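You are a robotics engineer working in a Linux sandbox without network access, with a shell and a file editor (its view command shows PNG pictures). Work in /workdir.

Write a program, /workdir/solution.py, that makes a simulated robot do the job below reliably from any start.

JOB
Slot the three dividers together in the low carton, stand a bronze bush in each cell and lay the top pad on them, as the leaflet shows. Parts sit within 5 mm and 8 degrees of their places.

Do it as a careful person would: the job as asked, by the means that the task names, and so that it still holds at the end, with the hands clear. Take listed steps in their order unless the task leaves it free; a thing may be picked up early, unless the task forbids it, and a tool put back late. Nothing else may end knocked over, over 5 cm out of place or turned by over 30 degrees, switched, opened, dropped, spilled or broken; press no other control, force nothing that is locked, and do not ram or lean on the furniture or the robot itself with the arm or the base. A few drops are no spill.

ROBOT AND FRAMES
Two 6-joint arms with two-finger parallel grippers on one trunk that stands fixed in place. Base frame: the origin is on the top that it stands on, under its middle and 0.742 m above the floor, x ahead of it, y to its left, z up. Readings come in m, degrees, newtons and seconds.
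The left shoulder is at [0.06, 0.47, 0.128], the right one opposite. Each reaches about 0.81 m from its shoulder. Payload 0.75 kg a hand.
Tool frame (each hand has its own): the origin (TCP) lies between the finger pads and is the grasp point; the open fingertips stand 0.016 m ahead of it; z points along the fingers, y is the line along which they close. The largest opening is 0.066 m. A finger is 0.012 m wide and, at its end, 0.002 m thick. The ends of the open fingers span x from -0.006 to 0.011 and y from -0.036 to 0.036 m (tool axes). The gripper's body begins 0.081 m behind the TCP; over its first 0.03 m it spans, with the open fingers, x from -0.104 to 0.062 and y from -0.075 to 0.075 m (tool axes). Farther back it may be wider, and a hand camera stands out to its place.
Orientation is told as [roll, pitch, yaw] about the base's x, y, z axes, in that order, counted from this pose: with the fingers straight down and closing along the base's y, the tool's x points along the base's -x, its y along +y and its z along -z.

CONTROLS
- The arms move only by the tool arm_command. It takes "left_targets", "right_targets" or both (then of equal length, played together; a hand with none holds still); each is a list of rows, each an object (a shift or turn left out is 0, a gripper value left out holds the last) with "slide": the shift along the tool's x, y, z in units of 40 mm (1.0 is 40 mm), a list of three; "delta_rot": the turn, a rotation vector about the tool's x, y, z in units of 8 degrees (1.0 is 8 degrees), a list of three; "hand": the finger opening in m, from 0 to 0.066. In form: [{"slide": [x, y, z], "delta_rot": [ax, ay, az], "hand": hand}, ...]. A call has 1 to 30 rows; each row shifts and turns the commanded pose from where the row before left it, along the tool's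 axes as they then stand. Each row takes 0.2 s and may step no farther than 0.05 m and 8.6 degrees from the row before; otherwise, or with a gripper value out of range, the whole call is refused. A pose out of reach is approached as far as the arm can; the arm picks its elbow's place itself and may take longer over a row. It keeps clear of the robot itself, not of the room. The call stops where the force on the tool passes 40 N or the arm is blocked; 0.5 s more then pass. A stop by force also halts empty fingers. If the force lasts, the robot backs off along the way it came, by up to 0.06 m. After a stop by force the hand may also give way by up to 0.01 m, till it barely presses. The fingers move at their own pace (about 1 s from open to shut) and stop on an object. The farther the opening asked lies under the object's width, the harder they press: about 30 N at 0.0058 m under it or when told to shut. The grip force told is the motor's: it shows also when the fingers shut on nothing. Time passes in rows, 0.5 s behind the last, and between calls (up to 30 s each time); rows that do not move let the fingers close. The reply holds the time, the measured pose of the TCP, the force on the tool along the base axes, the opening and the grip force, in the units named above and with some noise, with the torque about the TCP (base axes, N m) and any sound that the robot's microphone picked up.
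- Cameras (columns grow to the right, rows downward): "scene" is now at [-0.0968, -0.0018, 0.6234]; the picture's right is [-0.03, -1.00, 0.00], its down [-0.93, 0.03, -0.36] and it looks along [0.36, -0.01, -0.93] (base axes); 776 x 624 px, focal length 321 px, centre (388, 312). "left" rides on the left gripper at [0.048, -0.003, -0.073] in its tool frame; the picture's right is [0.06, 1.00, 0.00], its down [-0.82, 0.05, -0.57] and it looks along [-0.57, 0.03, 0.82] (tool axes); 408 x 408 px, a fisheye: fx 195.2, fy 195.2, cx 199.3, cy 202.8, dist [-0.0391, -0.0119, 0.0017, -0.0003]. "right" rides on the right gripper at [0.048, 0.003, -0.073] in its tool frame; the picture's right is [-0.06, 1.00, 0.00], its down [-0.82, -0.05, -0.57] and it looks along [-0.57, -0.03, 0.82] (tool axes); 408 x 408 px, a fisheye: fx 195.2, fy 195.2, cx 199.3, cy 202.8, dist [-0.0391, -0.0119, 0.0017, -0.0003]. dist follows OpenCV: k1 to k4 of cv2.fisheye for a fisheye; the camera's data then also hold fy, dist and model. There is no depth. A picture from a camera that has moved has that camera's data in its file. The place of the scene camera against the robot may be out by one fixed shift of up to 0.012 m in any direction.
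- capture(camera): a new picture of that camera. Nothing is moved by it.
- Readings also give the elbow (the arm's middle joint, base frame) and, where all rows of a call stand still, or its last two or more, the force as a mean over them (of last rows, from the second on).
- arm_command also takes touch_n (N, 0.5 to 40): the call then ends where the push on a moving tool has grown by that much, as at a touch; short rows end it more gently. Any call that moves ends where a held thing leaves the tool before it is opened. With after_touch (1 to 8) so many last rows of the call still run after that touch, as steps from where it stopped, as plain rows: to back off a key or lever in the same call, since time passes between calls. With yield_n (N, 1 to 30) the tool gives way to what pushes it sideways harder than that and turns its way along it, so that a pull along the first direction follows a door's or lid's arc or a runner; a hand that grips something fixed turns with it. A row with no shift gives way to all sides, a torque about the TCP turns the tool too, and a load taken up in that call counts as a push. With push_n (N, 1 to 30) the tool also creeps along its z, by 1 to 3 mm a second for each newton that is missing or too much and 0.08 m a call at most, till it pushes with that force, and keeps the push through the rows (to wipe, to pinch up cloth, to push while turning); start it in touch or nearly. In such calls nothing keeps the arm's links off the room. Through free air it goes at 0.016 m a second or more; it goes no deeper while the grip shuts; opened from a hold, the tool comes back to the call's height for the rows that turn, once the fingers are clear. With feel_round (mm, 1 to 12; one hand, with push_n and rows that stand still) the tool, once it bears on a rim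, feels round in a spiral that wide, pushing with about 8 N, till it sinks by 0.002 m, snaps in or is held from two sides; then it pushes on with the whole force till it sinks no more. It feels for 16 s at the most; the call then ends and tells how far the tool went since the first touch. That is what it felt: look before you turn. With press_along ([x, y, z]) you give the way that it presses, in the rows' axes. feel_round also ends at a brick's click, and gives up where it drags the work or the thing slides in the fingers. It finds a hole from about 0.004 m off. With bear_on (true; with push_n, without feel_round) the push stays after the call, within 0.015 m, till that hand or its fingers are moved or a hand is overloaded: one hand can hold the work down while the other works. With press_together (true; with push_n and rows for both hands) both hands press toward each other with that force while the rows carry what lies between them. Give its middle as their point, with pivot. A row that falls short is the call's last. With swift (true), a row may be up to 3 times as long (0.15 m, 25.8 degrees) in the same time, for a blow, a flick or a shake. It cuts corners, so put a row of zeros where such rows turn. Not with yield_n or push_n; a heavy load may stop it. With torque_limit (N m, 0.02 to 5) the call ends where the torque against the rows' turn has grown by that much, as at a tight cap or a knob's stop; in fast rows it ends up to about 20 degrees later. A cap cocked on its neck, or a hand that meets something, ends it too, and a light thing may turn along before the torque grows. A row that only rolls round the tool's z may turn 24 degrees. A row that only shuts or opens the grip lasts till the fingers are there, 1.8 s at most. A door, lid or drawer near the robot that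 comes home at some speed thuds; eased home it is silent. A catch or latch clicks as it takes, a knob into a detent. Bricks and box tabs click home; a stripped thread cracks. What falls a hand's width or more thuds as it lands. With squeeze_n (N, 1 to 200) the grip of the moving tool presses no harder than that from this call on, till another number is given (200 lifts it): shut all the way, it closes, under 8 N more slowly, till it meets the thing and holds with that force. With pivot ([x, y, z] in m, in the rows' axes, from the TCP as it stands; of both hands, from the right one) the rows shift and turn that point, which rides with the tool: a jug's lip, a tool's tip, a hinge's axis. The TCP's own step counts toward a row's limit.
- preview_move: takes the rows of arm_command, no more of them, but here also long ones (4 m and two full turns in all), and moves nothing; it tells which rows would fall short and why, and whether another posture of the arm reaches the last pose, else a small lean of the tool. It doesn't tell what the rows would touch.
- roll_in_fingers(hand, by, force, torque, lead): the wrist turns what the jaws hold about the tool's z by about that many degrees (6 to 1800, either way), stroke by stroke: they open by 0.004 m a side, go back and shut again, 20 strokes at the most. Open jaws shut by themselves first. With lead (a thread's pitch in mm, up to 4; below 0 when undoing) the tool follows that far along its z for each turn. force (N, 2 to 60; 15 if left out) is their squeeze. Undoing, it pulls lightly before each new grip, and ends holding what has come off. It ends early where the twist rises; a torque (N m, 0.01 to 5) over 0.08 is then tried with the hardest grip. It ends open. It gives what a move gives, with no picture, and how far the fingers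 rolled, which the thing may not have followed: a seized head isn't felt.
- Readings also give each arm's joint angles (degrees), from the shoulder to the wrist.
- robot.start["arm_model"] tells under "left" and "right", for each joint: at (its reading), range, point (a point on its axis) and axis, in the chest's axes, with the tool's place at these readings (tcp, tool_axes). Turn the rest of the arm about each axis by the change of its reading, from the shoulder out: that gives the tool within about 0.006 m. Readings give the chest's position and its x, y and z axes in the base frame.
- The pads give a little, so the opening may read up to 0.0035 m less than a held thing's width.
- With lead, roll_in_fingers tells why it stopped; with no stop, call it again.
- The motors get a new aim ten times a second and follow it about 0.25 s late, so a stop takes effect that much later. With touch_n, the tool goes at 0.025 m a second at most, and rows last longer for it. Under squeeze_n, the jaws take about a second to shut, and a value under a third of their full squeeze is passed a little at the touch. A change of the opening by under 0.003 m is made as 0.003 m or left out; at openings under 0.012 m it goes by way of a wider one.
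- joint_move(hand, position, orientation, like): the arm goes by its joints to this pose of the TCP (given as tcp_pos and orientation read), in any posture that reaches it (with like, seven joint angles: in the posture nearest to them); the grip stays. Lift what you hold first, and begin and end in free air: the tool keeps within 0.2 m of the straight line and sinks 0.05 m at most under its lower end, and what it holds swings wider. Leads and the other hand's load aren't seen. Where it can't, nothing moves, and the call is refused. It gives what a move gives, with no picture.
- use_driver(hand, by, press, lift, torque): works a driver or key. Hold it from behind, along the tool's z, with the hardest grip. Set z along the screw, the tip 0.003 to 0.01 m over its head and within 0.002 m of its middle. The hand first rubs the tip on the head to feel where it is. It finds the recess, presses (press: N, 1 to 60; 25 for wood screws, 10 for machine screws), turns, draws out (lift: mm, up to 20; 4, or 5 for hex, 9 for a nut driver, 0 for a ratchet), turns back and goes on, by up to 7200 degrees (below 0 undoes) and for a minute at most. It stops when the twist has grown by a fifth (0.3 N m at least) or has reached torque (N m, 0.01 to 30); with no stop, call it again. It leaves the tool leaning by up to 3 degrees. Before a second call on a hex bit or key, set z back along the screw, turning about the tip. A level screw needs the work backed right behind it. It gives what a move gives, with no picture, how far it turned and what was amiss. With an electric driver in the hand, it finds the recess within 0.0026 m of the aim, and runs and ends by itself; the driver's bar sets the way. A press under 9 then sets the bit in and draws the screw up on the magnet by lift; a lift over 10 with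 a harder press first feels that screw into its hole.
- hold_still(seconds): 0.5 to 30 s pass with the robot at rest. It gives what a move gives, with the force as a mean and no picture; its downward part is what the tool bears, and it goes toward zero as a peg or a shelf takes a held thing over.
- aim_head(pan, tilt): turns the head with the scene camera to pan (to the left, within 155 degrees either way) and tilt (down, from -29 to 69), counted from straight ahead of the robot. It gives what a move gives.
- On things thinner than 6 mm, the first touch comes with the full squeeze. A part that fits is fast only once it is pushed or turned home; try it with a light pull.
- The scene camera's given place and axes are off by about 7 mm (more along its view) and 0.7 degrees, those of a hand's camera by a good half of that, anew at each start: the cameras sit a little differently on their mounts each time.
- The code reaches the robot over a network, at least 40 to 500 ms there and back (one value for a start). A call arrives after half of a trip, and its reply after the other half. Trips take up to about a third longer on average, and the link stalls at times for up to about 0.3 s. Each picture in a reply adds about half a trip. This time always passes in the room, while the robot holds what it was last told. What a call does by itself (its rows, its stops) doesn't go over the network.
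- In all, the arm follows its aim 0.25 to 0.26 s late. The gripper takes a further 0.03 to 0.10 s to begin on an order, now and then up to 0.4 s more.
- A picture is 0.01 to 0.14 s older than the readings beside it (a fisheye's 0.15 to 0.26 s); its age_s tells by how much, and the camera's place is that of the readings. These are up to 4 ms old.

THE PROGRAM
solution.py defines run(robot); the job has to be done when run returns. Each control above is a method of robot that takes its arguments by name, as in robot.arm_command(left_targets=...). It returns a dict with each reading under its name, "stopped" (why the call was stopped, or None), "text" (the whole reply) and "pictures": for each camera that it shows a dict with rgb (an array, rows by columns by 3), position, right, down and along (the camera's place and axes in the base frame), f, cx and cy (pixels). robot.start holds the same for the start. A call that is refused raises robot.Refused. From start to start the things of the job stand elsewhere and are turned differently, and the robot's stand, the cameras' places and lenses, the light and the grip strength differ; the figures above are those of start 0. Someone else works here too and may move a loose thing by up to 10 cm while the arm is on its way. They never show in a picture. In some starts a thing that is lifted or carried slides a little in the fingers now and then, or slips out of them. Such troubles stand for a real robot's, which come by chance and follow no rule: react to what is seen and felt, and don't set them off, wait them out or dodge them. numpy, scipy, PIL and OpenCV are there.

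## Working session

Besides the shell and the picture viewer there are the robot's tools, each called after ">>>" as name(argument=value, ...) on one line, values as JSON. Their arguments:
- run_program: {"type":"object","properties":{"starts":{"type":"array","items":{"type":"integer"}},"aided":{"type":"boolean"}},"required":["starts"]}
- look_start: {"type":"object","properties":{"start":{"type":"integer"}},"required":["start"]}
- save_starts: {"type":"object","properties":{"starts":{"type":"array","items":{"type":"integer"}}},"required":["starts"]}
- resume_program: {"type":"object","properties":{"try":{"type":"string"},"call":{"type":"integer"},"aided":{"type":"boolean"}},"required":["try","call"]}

Start 0 reads:
t: 0.0
left_tcp_pos: [0.3452, 0.2844, 0.2507]
left_orientation: [0.7, 1.0, -0.2]
left_wrist_force: [0.4, 0.1, 0.5]
left_moment: [-0.03, -0.01, 0.01]
left_grip_width: 0.0659
left_grip_force: 0.0
left_joint angles: [33.1, -2.8, 0.0, 89.0, 0.0, 95.0, 32.8]
left_elbow: [0.0978, 0.4452, 0.431]
right_tcp_pos: [0.2857, -0.025, 0.2201]
right_orientation: [-1.3, 0.7, 0.4]
right_wrist_force: [0.2, 0.0, 0.2]
right_moment: [-0.01, -0.01, 0.01]
right_grip_width: 0.0659
right_grip_force: 0.1
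right_joint angles: [63.1, 32.9, 0.0, 43.1, 0.1, 105.5, 62.6]
right_elbow: [0.1561, -0.2801, 0.3471]
chest position: [0.0, 0.0, 0.1281]
chest axes: [[1.0, -0.0005, 0.0], [0.0005, 1.0, 0.0], [0.0, 0.0, 1.0]]
head pan, tilt: [-1.7, 68.8]
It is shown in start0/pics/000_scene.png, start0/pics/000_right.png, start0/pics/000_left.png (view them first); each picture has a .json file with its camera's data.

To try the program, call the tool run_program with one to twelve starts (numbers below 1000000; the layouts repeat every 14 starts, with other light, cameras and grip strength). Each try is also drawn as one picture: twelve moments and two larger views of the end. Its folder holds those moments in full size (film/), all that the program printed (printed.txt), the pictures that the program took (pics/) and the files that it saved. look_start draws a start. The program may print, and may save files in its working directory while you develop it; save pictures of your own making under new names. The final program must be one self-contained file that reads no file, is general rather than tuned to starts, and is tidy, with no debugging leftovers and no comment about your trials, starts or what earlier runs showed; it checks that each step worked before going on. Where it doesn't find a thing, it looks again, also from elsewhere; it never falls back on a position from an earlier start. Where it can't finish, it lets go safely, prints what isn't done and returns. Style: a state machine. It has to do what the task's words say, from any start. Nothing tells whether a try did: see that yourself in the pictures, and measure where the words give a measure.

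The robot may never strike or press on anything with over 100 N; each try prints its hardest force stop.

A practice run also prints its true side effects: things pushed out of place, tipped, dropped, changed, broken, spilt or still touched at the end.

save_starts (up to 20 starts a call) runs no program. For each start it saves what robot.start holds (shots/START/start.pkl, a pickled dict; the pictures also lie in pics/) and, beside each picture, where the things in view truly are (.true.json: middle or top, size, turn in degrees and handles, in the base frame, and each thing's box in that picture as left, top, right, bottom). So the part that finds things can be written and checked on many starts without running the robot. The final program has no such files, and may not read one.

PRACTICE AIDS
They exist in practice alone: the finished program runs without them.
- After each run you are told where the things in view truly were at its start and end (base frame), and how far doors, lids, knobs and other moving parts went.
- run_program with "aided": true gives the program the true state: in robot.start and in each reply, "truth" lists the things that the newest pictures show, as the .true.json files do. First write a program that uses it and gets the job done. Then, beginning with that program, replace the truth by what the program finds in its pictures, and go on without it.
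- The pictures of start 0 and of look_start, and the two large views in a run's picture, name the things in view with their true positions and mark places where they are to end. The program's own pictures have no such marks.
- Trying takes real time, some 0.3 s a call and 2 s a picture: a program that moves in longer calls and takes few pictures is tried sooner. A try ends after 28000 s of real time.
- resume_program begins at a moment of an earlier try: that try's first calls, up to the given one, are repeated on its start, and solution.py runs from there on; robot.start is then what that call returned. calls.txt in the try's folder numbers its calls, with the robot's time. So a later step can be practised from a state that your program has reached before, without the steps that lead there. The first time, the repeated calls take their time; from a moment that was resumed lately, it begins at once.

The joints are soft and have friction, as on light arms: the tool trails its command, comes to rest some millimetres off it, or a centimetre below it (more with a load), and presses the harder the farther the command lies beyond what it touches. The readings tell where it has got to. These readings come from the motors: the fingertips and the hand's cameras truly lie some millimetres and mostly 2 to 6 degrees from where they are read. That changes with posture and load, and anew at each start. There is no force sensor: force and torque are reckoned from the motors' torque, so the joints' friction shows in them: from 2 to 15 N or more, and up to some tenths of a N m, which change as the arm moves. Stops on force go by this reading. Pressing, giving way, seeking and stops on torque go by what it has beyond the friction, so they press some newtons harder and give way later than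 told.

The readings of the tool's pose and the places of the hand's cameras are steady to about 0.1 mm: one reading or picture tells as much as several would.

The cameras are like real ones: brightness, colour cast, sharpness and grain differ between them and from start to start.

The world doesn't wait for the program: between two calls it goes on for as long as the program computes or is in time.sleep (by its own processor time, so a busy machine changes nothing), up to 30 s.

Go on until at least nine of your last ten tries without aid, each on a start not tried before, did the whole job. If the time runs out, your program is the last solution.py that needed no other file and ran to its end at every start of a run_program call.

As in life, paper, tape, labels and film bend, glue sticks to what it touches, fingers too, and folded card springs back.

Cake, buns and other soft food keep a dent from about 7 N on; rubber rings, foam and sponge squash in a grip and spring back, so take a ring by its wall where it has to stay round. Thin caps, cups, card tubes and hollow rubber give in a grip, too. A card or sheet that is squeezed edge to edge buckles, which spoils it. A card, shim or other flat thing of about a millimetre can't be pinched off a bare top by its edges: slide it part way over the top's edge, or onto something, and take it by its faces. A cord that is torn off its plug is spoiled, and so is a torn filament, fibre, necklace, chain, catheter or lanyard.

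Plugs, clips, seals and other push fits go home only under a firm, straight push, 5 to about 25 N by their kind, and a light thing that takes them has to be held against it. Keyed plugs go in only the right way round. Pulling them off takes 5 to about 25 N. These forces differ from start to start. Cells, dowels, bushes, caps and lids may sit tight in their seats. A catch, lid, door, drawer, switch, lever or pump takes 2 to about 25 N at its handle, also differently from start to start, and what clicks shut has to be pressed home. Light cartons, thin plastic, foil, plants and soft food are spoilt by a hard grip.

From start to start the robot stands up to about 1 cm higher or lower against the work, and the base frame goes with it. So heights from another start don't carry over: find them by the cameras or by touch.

```bash
cd /workdir; ls -laR . | head -50; cat start0/pics/*.json; nproc; free -g; python3 -V
```

```text
.:
total 16
drwxr-xr-x  4 agent agent 4096 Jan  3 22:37 .
drwxr-xr-x 22 root  root  4096 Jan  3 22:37 ..
drwxr-xr-x  2 agent agent 4096 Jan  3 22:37 pics
drwxr-xr-x  3 agent agent 4096 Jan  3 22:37 start0

./pics:
total 8
drwxr-xr-x 2 agent agent 4096 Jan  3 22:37 .
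drwxr-xr-x 4 agent agent 4096 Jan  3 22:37 ..

./start0:
total 12
drwxr-xr-x 3 agent agent 4096 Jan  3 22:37 .
drwxr-xr-x 4 agent agent 4096 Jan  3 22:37 ..
drwxr-xr-x 2 agent agent 4096 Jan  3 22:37 pics

./start0/pics:
total 996
drwxr-xr-x 2 agent agent   4096 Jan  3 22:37 .
drwxr-xr-x 3 agent agent   4096 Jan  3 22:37 ..
-rw-r--r-- 1 agent agent    275 Jan  1  1970 000_left.json
-rw-r--r-- 1 agent agent 178319 Jan  1  1970 000_left.png
-rw-r--r-- 1 agent agent    277 Jan  1  1970 000_right.json
-rw-r--r-- 1 agent agent 201613 Jan  1  1970 000_right.png
-rw-r--r-- 1 agent agent    200 Jan  1  1970 000_scene.json
-rw-r--r-- 1 agent agent 614180 Jan  1  1970 000_scene.png
{"position": [0.2986, 0.2813, 0.3234], "right": [-0.0564, 0.9984, 0.0126], "down": [0.8262, 0.0396, 0.562], "along": [0.5606, 0.0421, -0.8271], "f": 195.2, "cx": 199.3, "cy": 202.8, "fy": 195.2, "dist": [-0.0391, -0.0119, 0.0017, -0.0003], "model": "fisheye", "age_s": 0.194}{"position": [0.238, -0.0219, 0.2928], "right": [0.0517, 0.9984, -0.0246], "down": [0.8235, -0.0287, 0.5666], "along": [0.565, -0.0495, -0.8236], "f": 195.2, "cx": 199.3, "cy": 202.8, "fy": 195.2, "dist": [-0.0391, -0.0119, 0.0017, -0.0003], "model": "fisheye", "age_s": 0.231}{"position": [-0.0968, -0.0018, 0.6234], "right": [-0.0297, -0.9996, 0.0], "down": [-0.9316, 0.0277, -0.3624], "along": [0.3622, -0.0108, -0.932], "f": 321.0, "cx": 388.0, "cy": 312.0, "age_s": 0.046}2
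               total        used        free      shared  buff/cache   available
Mem:               3           0           3           0           0           3
Swap:              0           0           0
Python 3.13.15
```

View /workdir/start0/pics/000_scene.png

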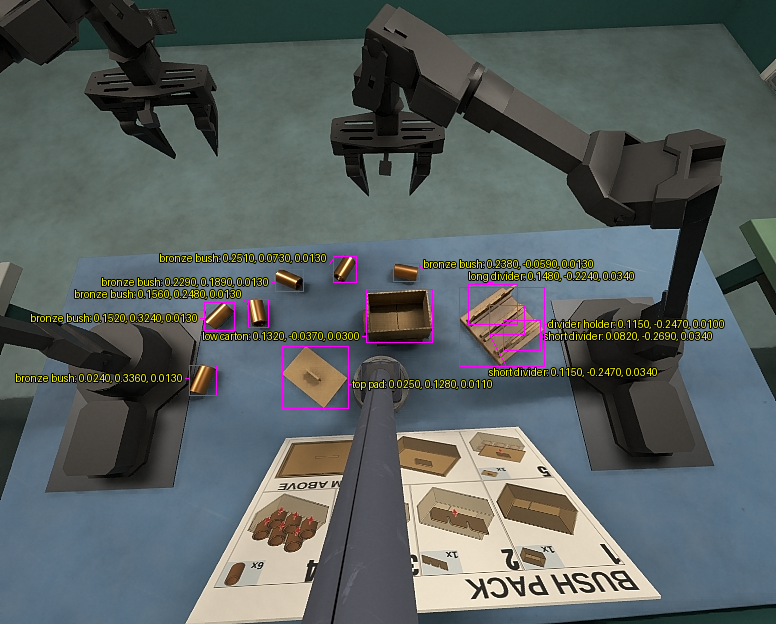

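View /workdir/start0/pics/000_right.png

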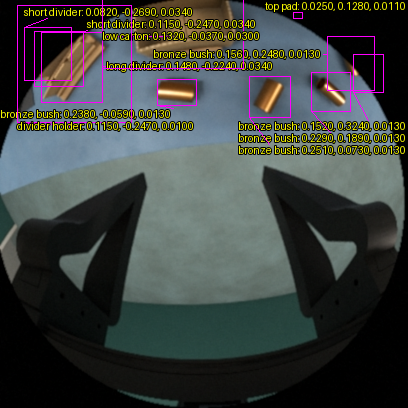

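View /workdir/start0/pics/000_left.png

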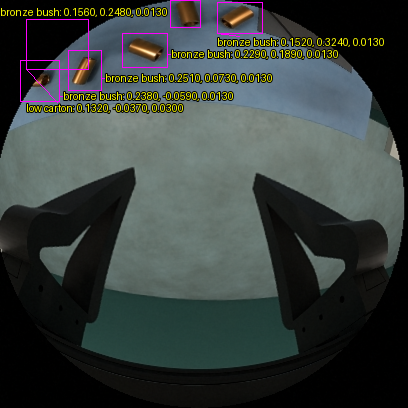

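>>> save_starts(starts=[0,1,2,3,4,5,6,7,8,9,10,11,12,13,14,15,16,17,18,19])

```text
shots/0: start.pkl, pics/000_scene.true.json, pics/000_right.true.json, pics/000_left.true.json
shots/1: start.pkl, pics/000_scene.true.json, pics/000_right.true.json, pics/000_left.true.json
shots/2: start.pkl, pics/000_scene.true.json, pics/000_right.true.json, pics/000_left.true.json
shots/3: start.pkl, pics/000_scene.true.json, pics/000_right.true.json, pics/000_left.true.json
shots/4: start.pkl, pics/000_scene.true.json, pics/000_right.true.json, pics/000_left.true.json
shots/5: start.pkl, pics/000_scene.true.json, pics/000_right.true.json, pics/000_left.true.json
shots/6: start.pkl, pics/000_scene.true.json, pics/000_right.true.json, pics/000_left.true.json
start 7: the simulator could not run this start; take another
shots/8: start.pkl, pics/000_scene.true.json, pics/000_right.true.json, pics/000_left.true.json
shots/9: start.pkl, pics/000_scene.true.json, pics/000_right.true.json, pics/000_left.true.json
shots/10: start.pkl, pics/000_scene.true.json, pics/000_right.true.json, pics/000_left.true.json
shots/11: start.pkl, pics/000_scene.true.json, pics/000_right.true.json, pics/000_left.true.json
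shots/12: start.pkl, pics/000_scene.true.json, pics/000_right.true.json, pics/000_left.true.json
shots/13: start.pkl, pics/000_scene.true.json, pics/000_right.true.json, pics/000_left.true.json
shots/14: start.pkl, pics/000_scene.true.json, pics/000_right.true.json, pics/000_left.true.json
shots/15: start.pkl, pics/000_scene.true.json, pics/000_right.true.json, pics/000_left.true.json
shots/16: start.pkl, pics/000_scene.true.json, pics/000_right.true.json, pics/000_left.true.json
shots/17: start.pkl, pics/000_scene.true.json, pics/000_right.true.json, pics/000_left.true.json
shots/18: start.pkl, pics/000_scene.true.json, pics/000_right.true.json, pics/000_left.true.json
shots/19: start.pkl, pics/000_scene.true.json, pics/000_right.true.json, pics/000_left.true.json
```

>>> look_start(start=1)

```text
t: 0.0
left_tcp_pos: [0.3427, 0.2395, 0.2161]
left_orientation: [0.8, 0.8, -0.1]
left_wrist_force: [0.3, -0.4, 0.0]
left_moment: [0.0, 0.01, 0.01]
left_grip_width: 0.066
left_grip_force: 0.0
left_joint angles: [39.2, 1.8, 0.0, 90.1, -0.1, 89.2, 39.1]
left_elbow: [0.1129, 0.426, 0.426]
right_tcp_pos: [0.2818, -0.0572, 0.2675]
right_orientation: [-1.1, 0.7, 0.6]
right_wrist_force: [0.1, -0.6, 0.2]
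right_moment: [-0.04, 0.02, 0.03]
right_grip_width: 0.066
right_grip_force: 0.1
right_joint angles: [61.7, 27.3, 0.0, 43.3, 0.1, 110.8, 61.1]
right_elbow: [0.1498, -0.302, 0.3669]
chest position: [0.0001, 0.0001, 0.128]
chest axes: [[1.0, 0.0002, 0.0], [-0.0002, 1.0, 0.0], [0.0, 0.0, 1.0]]
head pan, tilt: [28.1, 67.9]
pictures: runs/002_start1/pics/000_scene.png, runs/002_start1/pics/000_right.png, runs/002_start1/pics/000_left.png
```

```bash
cd /workdir; ls shots/0 shots/0/pics; cat shots/0/pics/000_scene.true.json; python3 -c "
import pickle
d=pickle.load(open('shots/0/start.pkl','rb'))
for k,v in d.items():
    if k=='pictures':
        for c,p in v.items(): print(c,{a:(b if a!='rgb' else b.shape) for a,b in p.items()})
    else: print(k,':',v)
"; pip list 2>/dev/null
```

```text
shots/0:
pics
start.pkl

shots/0/pics:
000_left.json
000_left.png
000_left.true.json
000_right.json
000_right.png
000_right.true.json
000_scene.json
000_scene.png
000_scene.true.json
{"time_s": 0.0, "things": [{"name": "long divider", "centre": [0.148, -0.224, 0.034], "size": [0.109, 0.004, 0.048], "yaw": 124.0, "tilt": 0, "foot_top_z": [0.01, 0.058], "box": [468, 284, 517, 324]}, {"name": "short divider", "centre": [0.115, -0.247, 0.034], "size": [0.071, 0.004, 0.048], "yaw": 124.0, "tilt": 0, "foot_top_z": [0.01, 0.058], "box": [489, 305, 524, 334]}, {"name": "short divider", "centre": [0.082, -0.269, 0.034], "size": [0.071, 0.004, 0.048], "yaw": 124.0, "tilt": 0, "foot_top_z": [0.01, 0.058], "box": [503, 320, 540, 350]}, {"name": "bronze bush", "centre": [0.238, -0.059, 0.013], "size": [0.03, 0.03, 0.05], "yaw": -15.0, "tilt": 90, "foot_top_z": [-0.002, 0.028], "box": [393, 263, 419, 281]}, {"name": "bronze bush", "centre": [0.156, 0.248, 0.013], "size": [0.03, 0.03, 0.05], "yaw": -73.0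, "tilt": 90, "foot_top_z": [-0.002, 0.028], "box": [248, 299, 268, 327]}, {"name": "bronze bush", "centre": [0.152, 0.324, 0.013], "size": [0.03, 0.03, 0.05], "yaw": -128.0, "tilt": 90, "foot_top_z": [-0.002, 0.028], "box": [204, 302, 234, 330]}, {"name": "bronze bush", "centre": [0.229, 0.189, 0.013], "size": [0.03, 0.03, 0.05], "yaw": 153.0, "tilt": 90, "foot_top_z": [-0.002, 0.028], "box": [275, 269, 303, 291]}, {"name": "bronze bush", "centre": [0.251, 0.073, 0.013], "size": [0.03, 0.03, 0.05], "yaw": -118.0, "tilt": 90, "foot_top_z": [-0.002, 0.028], "box": [333, 256, 356, 282]}, {"name": "bronze bush", "centre": [0.024, 0.336, 0.013], "size": [0.03, 0.03, 0.05], "yaw": -105.0, "tilt": 90, "foot_top_z": [-0.002, 0.028], "box": [189, 365, 216, 395]}, {"name": "top pad", "centre": [0.025, 0.128, 0.011], "size": [0.107, 0.069, 0.026], "yaw": -129.0, "tilt": 0, "foot_top_z": [-0.002, 0.024], "box": [282, 346, 348, 408]}, {"name": "low carton", "centre": [0.132, -0.037, 0.03], "size": [0.119, 0.081, 0.064], "yaw": 92.0, "tilt": 0, "foot_top_z": [-0.002, 0.062], "box": [366, 289, 432, 342]}, {"name": "divider holder", "centre": [0.115, -0.247, 0.01], "size": [0.12, 0.12, 0.024], "yaw": 124.0, "tilt": 0, "foot_top_z": [-0.002, 0.022], "box": [459, 287, 544, 366]}]}stopped : None
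text : t: 0.0
left_tcp_pos: [0.3452, 0.2844, 0.2507]
left_orientation: [0.7, 1.0, -0.2]
left_wrist_force: [0.4, 0.1, 0.5]
left_moment: [-0.03, -0.01, 0.01]
left_grip_width: 0.0659
left_grip_force: 0.0
left_joint angles: [33.1, -2.8, 0.0, 89.0, 0.0, 95.0, 32.8]
left_elbow: [0.0978, 0.4452, 0.431]
right_tcp_pos: [0.2857, -0.025, 0.2201]
right_orientation: [-1.3, 0.7, 0.4]
right_wrist_force: [0.2, 0.0, 0.2]
right_moment: [-0.01, -0.01, 0.01]
right_grip_width: 0.0659
right_grip_force: 0.1
right_joint angles: [63.1, 32.9, 0.0, 43.1, 0.1, 105.5, 62.6]
right_elbow: [0.1561, -0.2801, 0.3471]
chest position: [0.0, 0.0, 0.1281]
chest axes: [[1.0, -0.0005, 0.0], [0.0005, 1.0, 0.0], [0.0, 0.0, 1.0]]
head pan, tilt: [-1.7, 68.8]
t : 0.0
left_tcp_pos : [0.3452, 0.2844, 0.2507]
left_orientation : [0.7, 1.0, -0.2]
left_wrist_force : [0.4, 0.1, 0.5]
left_moment : [-0.03, -0.01, 0.01]
left_grip_width : 0.0659
left_grip_force : 0.0
left_joint angles : [33.1, -2.8, 0.0, 89.0, 0.0, 95.0, 32.8]
left_elbow : [0.0978, 0.4452, 0.431]
right_tcp_pos : [0.2857, -0.025, 0.2201]
right_orientation : [-1.3, 0.7, 0.4]
right_wrist_force : [0.2, 0.0, 0.2]
right_moment : [-0.01, -0.01, 0.01]
right_grip_width : 0.0659
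right_grip_force : 0.1
right_joint angles : [63.1, 32.9, 0.0, 43.1, 0.1, 105.5, 62.6]
right_elbow : [0.1561, -0.2801, 0.3471]
chest position : [0.0, 0.0, 0.1281]
chest axes : [[1.0, -0.0005, 0.0], [0.0005, 1.0, 0.0], [0.0, 0.0, 1.0]]
head pan, tilt : [-1.7, 68.8]
scene {'position': array([-0.0968, -0.0018,  0.6234]), 'right': array([-0.0297, -0.9996,  0.    ]), 'down': array([-0.9316,  0.0277, -0.3624]), 'along': array([ 0.3622, -0.0108, -0.932 ]), 'f': 321.0, 'cx': 388.0, 'cy': 312.0, 'age_s': 0.046, 'rgb': (624, 776, 3)}
right {'position': array([ 0.238 , -0.0219,  0.2928]), 'right': array([ 0.0517,  0.9984, -0.0246]), 'down': array([ 0.8235, -0.0287,  0.5666]), 'along': array([ 0.565 , -0.0495, -0.8236]), 'f': 195.2, 'cx': 199.3, 'cy': 202.8, 'fy': 195.2, 'dist': array([-0.0391, -0.0119,  0.0017, -0.0003]), 'model': 'fisheye', 'age_s': 0.231, 'rgb': (408, 408, 3)}
left {'position': array([0.2986, 0.2813, 0.3234]), 'right': array([-0.0564,  0.9984,  0.0126]), 'down': array([0.8262, 0.0396, 0.562 ]), 'along': array([ 0.5606,  0.0421, -0.8271]), 'f': 195.2, 'cx': 199.3, 'cy': 202.8, 'fy': 195.2, 'dist': array([-0.0391, -0.0119,  0.0017, -0.0003]), 'model': 'fisheye', 'age_s': 0.194, 'rgb': (408, 408, 3)}
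arm_model : {'left': {'at': [33.09, -2.77, 0.0, 89.01, -0.03, 95.02, 32.84], 'range': [[-175.0, 175.0], [-104.0, 70.0], [0.0, 0.0], [2.0, 178.0], [-175.0, 175.0], [-105.0, 126.0], [-175.0, 175.0]], 'point': [[0.06, 0.47, -0.048], [0.06, 0.47, 0.0], [0.06, 0.47, 0.0], [0.0977, 0.4454, 0.3026], [0.2649, 0.3365, 0.3156], [0.3485, 0.282, 0.3222], [0.3466, 0.2833, 0.2175]], 'axis': [[0.0, 0.0, -1.0], [0.5459, 0.8378, 0.0], [0.0, 0.0, 0.0], [0.5459, 0.8378, 0.0], [-0.836, 0.5447, -0.0654], [0.5459, 0.8379, 0.0005], [0.0182, -0.0125, 0.9998]], 'slides': [False, False, False, False, False, False, False], 'tcp': [0.345, 0.2845, 0.1225], 'tool_axes': [[-0.9998, 0.0033, 0.0174], [0.0035, 0.9999, 0.0124], [-0.0174, 0.0125, -0.9998]]}, 'right': {'at': [63.1, 32.94, 0.0, 43.08, 0.09, 105.49, 62.62], 'range': [[-175.0, 175.0], [-104.0, 70.0], [0.0, 0.0], [2.0, 178.0], [-175.0, 175.0], [-105.0, 126.0], [-175.0, 175.0]], 'point': [[0.06, -0.47, -0.048], [0.06, -0.47, 0.0], [0.06, -0.47, 0.0], [0.1564, -0.28, 0.2194], [0.2442, -0.1069, 0.2677], [0.2881, -0.0203, 0.2919], [0.2867, -0.0227, 0.1872]], 'axis': [[0.0, 0.0, 1.0], [-0.8918, 0.4524, 0.0], [0.0, 0.0, 0.0], [-0.8918, 0.4524, 0.0], [0.439, 0.8654, 0.2416], [-0.892, 0.452, 0.0016], [-0.0133, -0.0228, -0.9997]], 'slides': [False, False, False, False, False, False, False], 'tcp': [0.2855, -0.0249, 0.0922], 'tool_axes': [[-0.9999, -0.0079, 0.0127], [-0.0082, 0.9997, -0.0227], [-0.0125, -0.0228, -0.9997]]}}
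```

View /workdir/runs/002_start1/pics/000_scene.png

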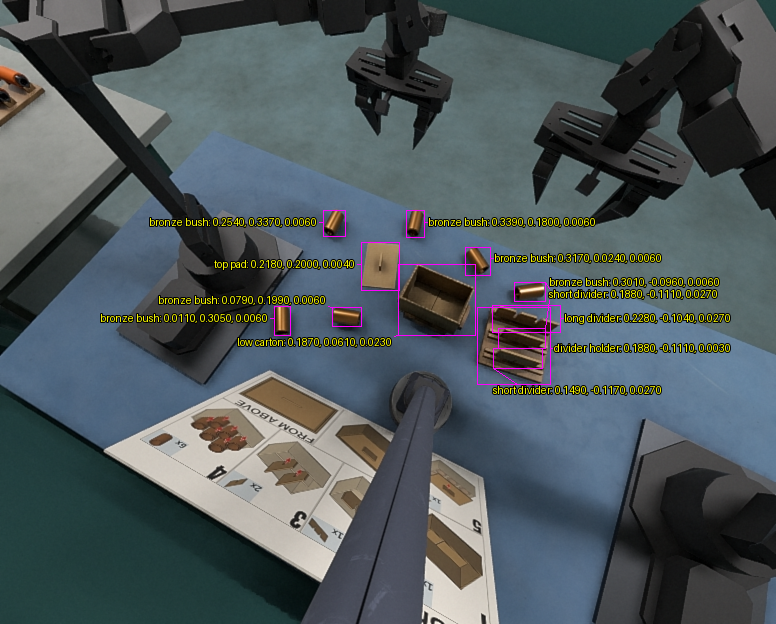

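```bash
cd /workdir; mkdir -p v; cat > survey.py <<'E'
import pickle,json,cv2,numpy as np,os
S=[s for s in range(20) if s!=7]
ims=[]
for s in S:
    d=pickle.load(open(f'shots/{s}/start.pkl','rb'))
    T=json.load(open(f'shots/{s}/pics/000_scene.true.json'))['things']
    print('start',s,d['head pan, tilt'],d['left_tcp_pos'],d['right_tcp_pos'],d['pictures']['scene']['position'],d['pictures']['scene']['f'],d['pictures']['left']['f'], d['arm_model']['left']['point'][1])
    if s<15:
      for t in T: print('    ',t['name'],t['centre'],t['size'],t['yaw'],t['tilt'],t['foot_top_z'])
    im=d['pictures']['scene']['rgb'][...,::-1].copy()
    cv2.putText(im,str(s),(10,40),0,1.3,(0,255,255),2)
    ims.append(im)
for k in range(3):
    a=ims[1+k*4:1+k*4+4]
    cv2.imwrite(f'v/sv{k}.png',np.vstack([np.hstack(a[:2]),np.hstack(a[2:])]))
E
python3 survey.py
```

```text
start 0 [-1.7, 68.8] [0.3452, 0.2844, 0.2507] [0.2857, -0.025, 0.2201] [-0.0968 -0.0018  0.6234] 321.0 195.2 [0.06, 0.47, 0.0]
     long divider [0.148, -0.224, 0.034] [0.109, 0.004, 0.048] 124.0 0 [0.01, 0.058]
     short divider [0.115, -0.247, 0.034] [0.071, 0.004, 0.048] 124.0 0 [0.01, 0.058]
     short divider [0.082, -0.269, 0.034] [0.071, 0.004, 0.048] 124.0 0 [0.01, 0.058]
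     bronze bush [0.238, -0.059, 0.013] [0.03, 0.03, 0.05] -15.0 90 [-0.002, 0.028]
     bronze bush [0.156, 0.248, 0.013] [0.03, 0.03, 0.05] -73.0 90 [-0.002, 0.028]
     bronze bush [0.152, 0.324, 0.013] [0.03, 0.03, 0.05] -128.0 90 [-0.002, 0.028]
     bronze bush [0.229, 0.189, 0.013] [0.03, 0.03, 0.05] 153.0 90 [-0.002, 0.028]
     bronze bush [0.251, 0.073, 0.013] [0.03, 0.03, 0.05] -118.0 90 [-0.002, 0.028]
     bronze bush [0.024, 0.336, 0.013] [0.03, 0.03, 0.05] -105.0 90 [-0.002, 0.028]
     top pad [0.025, 0.128, 0.011] [0.107, 0.069, 0.026] -129.0 0 [-0.002, 0.024]
     low carton [0.132, -0.037, 0.03] [0.119, 0.081, 0.064] 92.0 0 [-0.002, 0.062]
     divider holder [0.115, -0.247, 0.01] [0.12, 0.12, 0.024] 124.0 0 [-0.002, 0.022]
start 1 [28.1, 67.9] [0.3427, 0.2395, 0.2161] [0.2818, -0.0572, 0.2675] [-0.103   0.0304  0.6243] 339.4 195.2 [0.06, 0.47, 0.0]
     long divider [0.228, -0.104, 0.027] [0.109, 0.004, 0.048] 100.0 0 [0.003, 0.051]
     short divider [0.188, -0.111, 0.027] [0.071, 0.004, 0.048] 100.0 0 [0.003, 0.051]
     short divider [0.149, -0.117, 0.027] [0.071, 0.004, 0.048] 100.0 0 [0.003, 0.051]
     bronze bush [0.301, -0.096, 0.006] [0.03, 0.03, 0.05] 38.0 90 [-0.009, 0.021]
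     bronze bush [0.339, 0.18, 0.006] [0.03, 0.03, 0.05] 105.0 90 [-0.009, 0.021]
     bronze bush [0.011, 0.305, 0.006] [0.03, 0.03, 0.05] -54.0 90 [-0.009, 0.021]
     bronze bush [0.317, 0.024, 0.006] [0.03, 0.03, 0.05] -33.0 90 [-0.009, 0.021]
     bronze bush [0.254, 0.337, 0.006] [0.03, 0.03, 0.05] -82.0 90 [-0.009, 0.021]
     bronze bush [0.079, 0.199, 0.006] [0.03, 0.03, 0.05] -160.0 90 [-0.009, 0.021]
     top pad [0.218, 0.2, 0.004] [0.107, 0.069, 0.026] 23.0 0 [-0.009, 0.017]
     divider holder [0.188, -0.111, 0.003] [0.12, 0.12, 0.024] 100.0 0 [-0.009, 0.015]
     low carton [0.187, 0.061, 0.023] [0.119, 0.081, 0.064] 92.0 0 [-0.009, 0.055]
start 2 [20.6, 68.0] [0.3391, 0.2443, 0.2448] [0.3362, -0.1005, 0.2221] [-0.0996  0.0227  0.6243] 359.0 195.2 [0.06, 0.47, 0.0]
     long divider [0.207, -0.189, 0.035] [0.109, 0.004, 0.048] 88.0 0 [0.011, 0.059]
     short divider [0.167, -0.187, 0.035] [0.071, 0.004, 0.048] 88.0 0 [0.011, 0.059]
     short divider [0.127, -0.186, 0.035] [0.071, 0.004, 0.048] 88.0 0 [0.011, 0.059]
     bronze bush [0.219, 0.093, 0.014] [0.03, 0.03, 0.05] -60.0 90 [-0.001, 0.029]
     bronze bush [0.134, 0.276, 0.014] [0.03, 0.03, 0.05] -60.0 90 [-0.001, 0.029]
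     bronze bush [0.293, 0.229, 0.014] [0.03, 0.03, 0.05] 47.0 90 [-0.001, 0.029]
     bronze bush [0.259, -0.083, 0.014] [0.03, 0.03, 0.05] 49.0 90 [-0.001, 0.029]
     bronze bush [0.146, 0.185, 0.014] [0.03, 0.03, 0.05] -140.0 90 [-0.001, 0.029]
     bronze bush [0.211, 0.267, 0.014] [0.03, 0.03, 0.05] 99.0 90 [-0.001, 0.029]
     top pad [-0.102, 0.31, 0.012] [0.107, 0.069, 0.026] 126.0 0 [-0.001, 0.025]
     divider holder [0.167, -0.187, 0.011] [0.12, 0.12, 0.024] 88.0 0 [-0.001, 0.023]
     low carton [0.115, 0.07, 0.031] [0.119, 0.081, 0.064] 84.0 0 [-0.001, 0.063]
start 3 [-0.1, 68.8] [0.3498, 0.0355, 0.216] [0.3179, -0.2722, 0.2855] [-9.680e-02 -2.000e-04  6.234e-01] 314.8 195.2 [0.06, 0.47, 0.0]
     long divider [0.253, -0.225, 0.03] [0.109, 0.004, 0.048] 78.0 0 [0.006, 0.054]
     short divider [0.213, -0.217, 0.03] [0.071, 0.004, 0.048] 78.0 0 [0.006, 0.054]
     short divider [0.174, -0.208, 0.03] [0.071, 0.004, 0.048] 78.0 0 [0.006, 0.054]
     bronze bush [0.045, 0.089, 0.009] [0.03, 0.03, 0.05] 154.0 90 [-0.006, 0.024]
     bronze bush [0.326, 0.108, 0.009] [0.03, 0.03, 0.05] -152.0 90 [-0.006, 0.024]
     bronze bush [0.101, 0.194, 0.009] [0.03, 0.03, 0.05] 155.0 90 [-0.006, 0.024]
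     bronze bush [0.207, -0.101, 0.009] [0.03, 0.03, 0.05] 44.0 90 [-0.006, 0.024]
     bronze bush [0.132, 0.271, 0.009] [0.03, 0.03, 0.05] 105.0 90 [-0.006, 0.024]
     bronze bush [0.241, 0.008, 0.009] [0.03, 0.03, 0.05] -172.0 90 [-0.006, 0.024]
     top pad [0.248, 0.25, 0.007] [0.107, 0.069, 0.026] -19.0 0 [-0.006, 0.02]
     low carton [0.14, 0.057, 0.026] [0.119, 0.081, 0.064] 87.0 0 [-0.006, 0.058]
     divider holder [0.213, -0.217, 0.006] [0.12, 0.12, 0.024] 78.0 0 [-0.006, 0.018]
start 4 [13.2, 65.9] [0.3218, 0.1458, 0.2572] [0.3323, -0.1148, 0.2208] [-0.0939  0.0155  0.6267] 378.3 195.2 [0.06, 0.47, 0.0]
     long divider [0.283, -0.237, 0.033] [0.109, 0.004, 0.048] 107.0 0 [0.009, 0.057]
     short divider [0.245, -0.249, 0.033] [0.071, 0.004, 0.048] 107.0 0 [0.009, 0.057]
     short divider [0.206, -0.261, 0.033] [0.071, 0.004, 0.048] 107.0 0 [0.009, 0.057]
     bronze bush [0.312, -0.104, 0.012] [0.03, 0.03, 0.05] -87.0 90 [-0.003, 0.027]
     bronze bush [0.259, 0.095, 0.012] [0.03, 0.03, 0.05] 81.0 90 [-0.003, 0.027]
     bronze bush [0.21, 0.321, 0.012] [0.03, 0.03, 0.05] 18.0 90 [-0.003, 0.027]
     bronze bush [0.299, -0.008, 0.012] [0.03, 0.03, 0.05] 168.0 90 [-0.003, 0.027]
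     bronze bush [0.109, 0.164, 0.012] [0.03, 0.03, 0.05] -26.0 90 [-0.003, 0.027]
     bronze bush [0.201, 0.404, 0.012] [0.03, 0.03, 0.05] -175.0 90 [-0.003, 0.027]
     top pad [0.007, 0.158, 0.01] [0.107, 0.069, 0.026] -110.0 0 [-0.003, 0.023]
     divider holder [0.245, -0.249, 0.009] [0.12, 0.12, 0.024] 107.0 0 [-0.003, 0.021]
     low carton [0.171, -0.028, 0.029] [0.119, 0.081, 0.064] 92.0 0 [-0.003, 0.061]
start 5 [-0.7, 60.0] [0.295, 0.1957, 0.2721] [0.2827, -0.0477, 0.2652] [-0.0833 -0.0008  0.634 ] 294.9 195.2 [0.06, 0.47, 0.0]
     long divider [0.097, -0.238, 0.027] [0.109, 0.004, 0.048] 117.0 0 [0.003, 0.051]
     short divider [0.061, -0.256, 0.027] [0.071, 0.004, 0.048] 117.0 0 [0.003, 0.051]
     short divider [0.025, -0.274, 0.027] [0.071, 0.004, 0.048] 117.0 0 [0.003, 0.051]
     bronze bush [0.253, 0.135, 0.006] [0.03, 0.03, 0.05] -84.0 90 [-0.009, 0.021]
     bronze bush [0.203, 0.339, 0.006] [0.03, 0.03, 0.05] 62.0 90 [-0.009, 0.021]
     bronze bush [-0.019, 0.298, 0.006] [0.03, 0.03, 0.05] 159.0 90 [-0.009, 0.021]
     bronze bush [0.13, 0.259, 0.006] [0.03, 0.03, 0.05] -61.0 90 [-0.009, 0.021]
     bronze bush [0.257, -0.072, 0.006] [0.03, 0.03, 0.05] -91.0 90 [-0.009, 0.021]
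     bronze bush [0.216, 0.05, 0.006] [0.03, 0.03, 0.05] 41.0 90 [-0.009, 0.021]
     top pad [0.103, 0.13, 0.004] [0.107, 0.069, 0.026] -160.0 0 [-0.009, 0.017]
     low carton [0.124, -0.011, 0.023] [0.119, 0.081, 0.064] 86.0 0 [-0.009, 0.055]
     divider holder [0.061, -0.256, 0.003] [0.12, 0.12, 0.024] 117.0 0 [-0.009, 0.015]
start 6 [5.3, 68.8] [0.3255, 0.1363, 0.2239] [0.3374, -0.0974, 0.2234] [-0.097   0.0058  0.6234] 382.6 195.2 [0.06, 0.47, 0.0]
     long divider [0.212, -0.182, 0.036] [0.109, 0.004, 0.048] 104.0 0 [0.012, 0.06]
     short divider [0.173, -0.192, 0.036] [0.071, 0.004, 0.048] 104.0 0 [0.012, 0.06]
     short divider [0.135, -0.201, 0.036] [0.071, 0.004, 0.048] 104.0 0 [0.012, 0.06]
     bronze bush [0.279, 0.078, 0.015] [0.03, 0.03, 0.05] 23.0 90 [0.0, 0.03]
     bronze bush [0.191, 0.279, 0.015] [0.03, 0.03, 0.05] -178.0 90 [0.0, 0.03]
     bronze bush [0.205, 0.386, 0.015] [0.03, 0.03, 0.05] -43.0 90 [0.0, 0.03]
     bronze bush [0.234, 0.19, 0.015] [0.03, 0.03, 0.05] 146.0 90 [0.0, 0.03]
     bronze bush [0.071, 0.086, 0.015] [0.03, 0.03, 0.05] 170.0 90 [-0.004, 0.034]
     bronze bush [0.261, -0.008, 0.015] [0.03, 0.03, 0.05] 101.0 90 [0.0, 0.03]
     top pad [0.004, 0.14, 0.013] [0.107, 0.069, 0.026] 106.0 0 [0.0, 0.026]
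     divider holder [0.173, -0.192, 0.012] [0.12, 0.12, 0.024] 104.0 0 [0.0, 0.024]
     low carton [0.128, -0.017, 0.032] [0.119, 0.081, 0.064] 91.0 0 [0.0, 0.064]
start 8 [9.6, 70.3] [0.3241, 0.142, 0.2751] [0.3392, -0.0909, 0.2196] [-0.1002  0.0101  0.6218] 374.6 195.2 [0.06, 0.47, 0.0]
     long divider [0.211, -0.321, 0.033] [0.109, 0.004, 0.048] 55.0 0 [0.009, 0.057]
     short divider [0.178, -0.298, 0.033] [0.071, 0.004, 0.048] 55.0 0 [0.009, 0.057]
     short divider [0.146, -0.275, 0.033] [0.071, 0.004, 0.048] 55.0 0 [0.009, 0.057]
     bronze bush [-0.094, 0.332, 0.012] [0.03, 0.03, 0.05] -131.0 90 [-0.003, 0.027]
     bronze bush [0.229, 0.368, 0.012] [0.03, 0.03, 0.05] 167.0 90 [-0.003, 0.027]
     bronze bush [0.124, 0.303, 0.012] [0.03, 0.03, 0.05] -103.0 90 [-0.003, 0.027]
     bronze bush [0.187, 0.186, 0.012] [0.03, 0.03, 0.05] 164.0 90 [-0.003, 0.027]
     bronze bush [0.105, 0.198, 0.012] [0.03, 0.03, 0.05] -144.0 90 [-0.003, 0.027]
     bronze bush [0.161, 0.101, 0.012] [0.03, 0.03, 0.05] 176.0 90 [-0.003, 0.027]
     top pad [-0.1, 0.243, 0.01] [0.107, 0.069, 0.026] -8.0 0 [-0.003, 0.023]
     low carton [0.126, -0.016, 0.029] [0.119, 0.081, 0.064] 91.0 0 [-0.003, 0.061]
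     divider holder [0.178, -0.298, 0.009] [0.12, 0.12, 0.024] 55.0 0 [-0.003, 0.021]
start 9 [6.0, 68.8] [0.3484, 0.051, 0.2179] [0.3384, -0.2459, 0.2409] [-0.0971  0.0066  0.6234] 388.6 195.2 [0.06, 0.47, 0.0]
     long divider [0.103, -0.276, 0.031] [0.109, 0.004, 0.048] 93.0 0 [0.007, 0.055]
     short divider [0.063, -0.278, 0.031] [0.071, 0.004, 0.048] 93.0 0 [0.007, 0.055]
     short divider [0.024, -0.28, 0.031] [0.071, 0.004, 0.048] 93.0 0 [0.007, 0.055]
     bronze bush [0.066, -0.123, 0.01] [0.03, 0.03, 0.05] 143.0 90 [-0.005, 0.025]
     bronze bush [0.148, -0.165, 0.01] [0.03, 0.03, 0.05] -16.0 90 [-0.005, 0.025]
     bronze bush [0.15, 0.351, 0.01] [0.03, 0.03, 0.05] -168.0 90 [-0.005, 0.025]
     bronze bush [0.231, 0.248, 0.01] [0.03, 0.03, 0.05] 101.0 90 [-0.005, 0.025]
     bronze bush [-0.099, 0.164, 0.01] [0.03, 0.03, 0.05] -65.0 90 [-0.005, 0.025]
     bronze bush [0.139, 0.242, 0.01] [0.03, 0.03, 0.05] -160.0 90 [-0.005, 0.025]
     top pad [0.085, 0.15, 0.008] [0.107, 0.069, 0.026] -3.0 0 [-0.005, 0.021]
     low carton [0.126, 0.009, 0.027] [0.119, 0.081, 0.064] 90.0 0 [-0.005, 0.059]
     divider holder [0.063, -0.278, 0.007] [0.12, 0.12, 0.024] 93.0 0 [-0.005, 0.019]
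start 10 [-1.8, 68.8] [0.3651, 0.2031, 0.2242] [0.2806, -0.0604, 0.2638] [-0.0969 -0.002   0.6234] 392.0 195.2 [0.06, 0.47, 0.0]
     long divider [0.19, 0.283, 0.036] [0.109, 0.004, 0.048] -109.0 0 [0.012, 0.06]
     short divider [0.228, 0.27, 0.036] [0.071, 0.004, 0.048] -109.0 0 [0.012, 0.06]
     short divider [0.266, 0.258, 0.036] [0.071, 0.004, 0.048] -109.0 0 [0.012, 0.06]
     bronze bush [0.122, -0.087, 0.015] [0.03, 0.03, 0.05] 61.0 90 [0.0, 0.03]
     bronze bush [0.266, -0.002, 0.015] [0.03, 0.03, 0.05] 3.0 90 [0.0, 0.03]
     bronze bush [-0.034, -0.108, 0.015] [0.03, 0.03, 0.05] 82.0 90 [0.0, 0.03]
     bronze bush [0.011, -0.194, 0.015] [0.03, 0.03, 0.05] -179.0 90 [0.0, 0.03]
     bronze bush [0.056, -0.328, 0.015] [0.03, 0.03, 0.05] 101.0 90 [0.0, 0.03]
     bronze bush [0.204, -0.219, 0.015] [0.03, 0.03, 0.05] 173.0 90 [0.0, 0.03]
     top pad [0.11, -0.23, 0.013] [0.107, 0.069, 0.026] -80.0 0 [0.0, 0.026]
     leaflet [0.482, 0.145, 0.132] [0.42, 0.193, 0.265] -86.0 0 [0.0, 0.265]
     divider holder [0.228, 0.27, 0.012] [0.12, 0.12, 0.024] -109.0 0 [0.0, 0.024]
     low carton [0.142, 0.052, 0.032] [0.119, 0.081, 0.064] -91.0 0 [0.0, 0.064]
start 11 [-3.7, 68.8] [0.2875, 0.0048, 0.2168] [0.4124, -0.3743, 0.2469] [-0.0969 -0.0041  0.6234] 313.2 195.2 [0.06, 0.47, 0.0]
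     long divider [0.158, -0.259, 0.031] [0.109, 0.004, 0.048] 80.0 0 [0.007, 0.055]
     short divider [0.119, -0.251, 0.031] [0.071, 0.004, 0.048] 80.0 0 [0.007, 0.055]
     short divider [0.08, -0.244, 0.031] [0.071, 0.004, 0.048] 80.0 0 [0.007, 0.055]
     bronze bush [0.315, 0.215, 0.01] [0.03, 0.03, 0.05] -115.0 90 [-0.005, 0.025]
     bronze bush [0.127, 0.242, 0.01] [0.03, 0.03, 0.05] 74.0 90 [-0.005, 0.025]
     bronze bush [0.21, 0.342, 0.01] [0.03, 0.03, 0.05] -57.0 90 [-0.005, 0.025]
     bronze bush [0.243, -0.063, 0.01] [0.03, 0.03, 0.05] 18.0 90 [-0.005, 0.025]
     bronze bush [0.187, 0.038, 0.01] [0.03, 0.03, 0.05] 159.0 90 [-0.005, 0.025]
     bronze bush [0.25, 0.103, 0.01] [0.03, 0.03, 0.05] -130.0 90 [-0.005, 0.025]
     top pad [-0.017, 0.13, 0.008] [0.107, 0.069, 0.026] 42.0 0 [-0.005, 0.021]
     low carton [0.103, -0.091, 0.027] [0.119, 0.081, 0.064] 83.0 0 [-0.005, 0.059]
     divider holder [0.119, -0.251, 0.007] [0.12, 0.12, 0.024] 80.0 0 [-0.005, 0.019]
start 12 [1.5, 68.8] [0.3401, 0.092, 0.2204] [0.4145, -0.2925, 0.2222] [-0.0968  0.0017  0.6234] 327.7 195.2 [0.06, 0.47, 0.0]
     long divider [0.159, -0.26, 0.034] [0.109, 0.004, 0.048] 111.0 0 [0.01, 0.058]
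     short divider [0.122, -0.275, 0.034] [0.071, 0.004, 0.048] 111.0 0 [0.01, 0.058]
     short divider [0.085, -0.289, 0.034] [0.071, 0.004, 0.048] 111.0 0 [0.01, 0.058]
     bronze bush [0.209, -0.128, 0.013] [0.03, 0.03, 0.05] 96.0 90 [-0.002, 0.028]
     bronze bush [0.138, 0.363, 0.013] [0.03, 0.03, 0.05] 153.0 90 [-0.002, 0.028]
     bronze bush [0.186, 0.129, 0.013] [0.03, 0.03, 0.05] -82.0 90 [-0.002, 0.028]
     bronze bush [0.231, -0.059, 0.013] [0.03, 0.03, 0.05] 28.0 90 [-0.002, 0.028]
     bronze bush [0.24, 0.046, 0.013] [0.03, 0.03, 0.05] 81.0 90 [-0.002, 0.028]
     bronze bush [0.253, 0.126, 0.013] [0.03, 0.03, 0.05] -4.0 90 [-0.002, 0.028]
     top pad [0.018, 0.167, 0.011] [0.107, 0.069, 0.026] -133.0 0 [-0.002, 0.024]
     low carton [0.116, -0.047, 0.03] [0.119, 0.081, 0.064] 92.0 0 [-0.002, 0.062]
     divider holder [0.122, -0.275, 0.01] [0.12, 0.12, 0.024] 111.0 0 [-0.002, 0.022]
start 13 [13.9, 61.1] [0.3405, 0.3116, 0.2862] [0.2872, 0.0036, 0.2185] [-0.087   0.018   0.6326] 377.1 195.2 [0.06, 0.47, 0.0]
     long divider [0.164, -0.182, 0.032] [0.109, 0.004, 0.048] 113.0 0 [0.008, 0.056]
     short divider [0.127, -0.197, 0.032] [0.071, 0.004, 0.048] 113.0 0 [0.008, 0.056]
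     short divider [0.09, -0.213, 0.032] [0.071, 0.004, 0.048] 113.0 0 [0.008, 0.056]
     bronze bush [0.134, 0.312, 0.011] [0.03, 0.03, 0.05] -127.0 90 [-0.004, 0.026]
     bronze bush [0.021, 0.301, 0.011] [0.03, 0.03, 0.05] 158.0 90 [-0.004, 0.026]
     bronze bush [0.226, 0.391, 0.011] [0.03, 0.03, 0.05] 41.0 90 [-0.004, 0.026]
     bronze bush [0.231, 0.101, 0.011] [0.03, 0.03, 0.05] 12.0 90 [-0.004, 0.026]
     bronze bush [0.254, 0.014, 0.011] [0.03, 0.03, 0.05] 59.0 90 [-0.004, 0.026]
     bronze bush [0.209, 0.29, 0.011] [0.03, 0.03, 0.05] 50.0 90 [-0.004, 0.026]
     top pad [0.058, 0.142, 0.009] [0.107, 0.069, 0.026] 170.0 0 [-0.004, 0.022]
     low carton [0.121, -0.028, 0.028] [0.119, 0.081, 0.064] 84.0 0 [-0.004, 0.06]
     divider holder [0.127, -0.197, 0.008] [0.12, 0.12, 0.024] 113.0 0 [-0.004, 0.02]
start 14 [2.2, 61.4] [0.2696, 0.2307, 0.3199] [0.2867, -0.0125, 0.2147] [-0.0855  0.0029  0.6322] 296.7 195.2 [0.06, 0.47, 0.0]
     long divider [0.148, -0.224, 0.028] [0.109, 0.004, 0.048] 124.0 0 [0.004, 0.052]
     short divider [0.115, -0.247, 0.028] [0.071, 0.004, 0.048] 124.0 0 [0.004, 0.052]
     short divider [0.082, -0.269, 0.028] [0.071, 0.004, 0.048] 124.0 0 [0.004, 0.052]
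     bronze bush [0.238, -0.059, 0.007] [0.03, 0.03, 0.05] -15.0 90 [-0.008, 0.022]
     bronze bush [0.155, 0.248, 0.007] [0.03, 0.03, 0.05] -73.0 90 [-0.008, 0.022]
     bronze bush [0.152, 0.324, 0.007] [0.03, 0.03, 0.05] -128.0 90 [-0.008, 0.022]
     bronze bush [0.229, 0.189, 0.007] [0.03, 0.03, 0.05] 153.0 90 [-0.008, 0.022]
     bronze bush [0.251, 0.073, 0.007] [0.03, 0.03, 0.05] -117.0 90 [-0.008, 0.022]
     bronze bush [0.023, 0.336, 0.007] [0.03, 0.03, 0.05] -105.0 90 [-0.008, 0.022]
     top pad [0.025, 0.128, 0.005] [0.107, 0.069, 0.026] -128.0 0 [-0.008, 0.018]
     low carton [0.132, -0.037, 0.024] [0.119, 0.081, 0.064] 92.0 0 [-0.008, 0.056]
     divider holder [0.115, -0.247, 0.004] [0.12, 0.12, 0.024] 124.0 0 [-0.008, 0.016]
start 15 [15.5, 64.0] [0.3808, 0.2907, 0.241] [0.2846, -0.0405, 0.2611] [-0.0918  0.0189  0.629 ] 318.9 195.2 [0.06, 0.47, 0.0]
start 16 [24.0, 67.3] [0.345, 0.2348, 0.2197] [0.3307, -0.1205, 0.2561] [-0.1     0.0267  0.6251] 332.1 195.2 [0.06, 0.47, 0.0]
start 17 [-0.7, 66.2] [0.2863, 0.0135, 0.2181] [0.3299, -0.2575, 0.2767] [-0.0927 -0.0009  0.6262] 330.3 195.2 [0.06, 0.47, 0.0]
start 18 [5.4, 66.0] [0.3284, 0.1275, 0.221] [0.3182, -0.152, 0.2456] [-0.0927  0.0064  0.6265] 353.0 195.2 [0.06, 0.47, 0.0]
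start 19 [5.8, 66.6] [0.3166, 0.1569, 0.2797] [0.2771, -0.074, 0.2457] [-0.0937  0.0068  0.6257] 386.3 195.2 [0.06, 0.47, 0.0]
```

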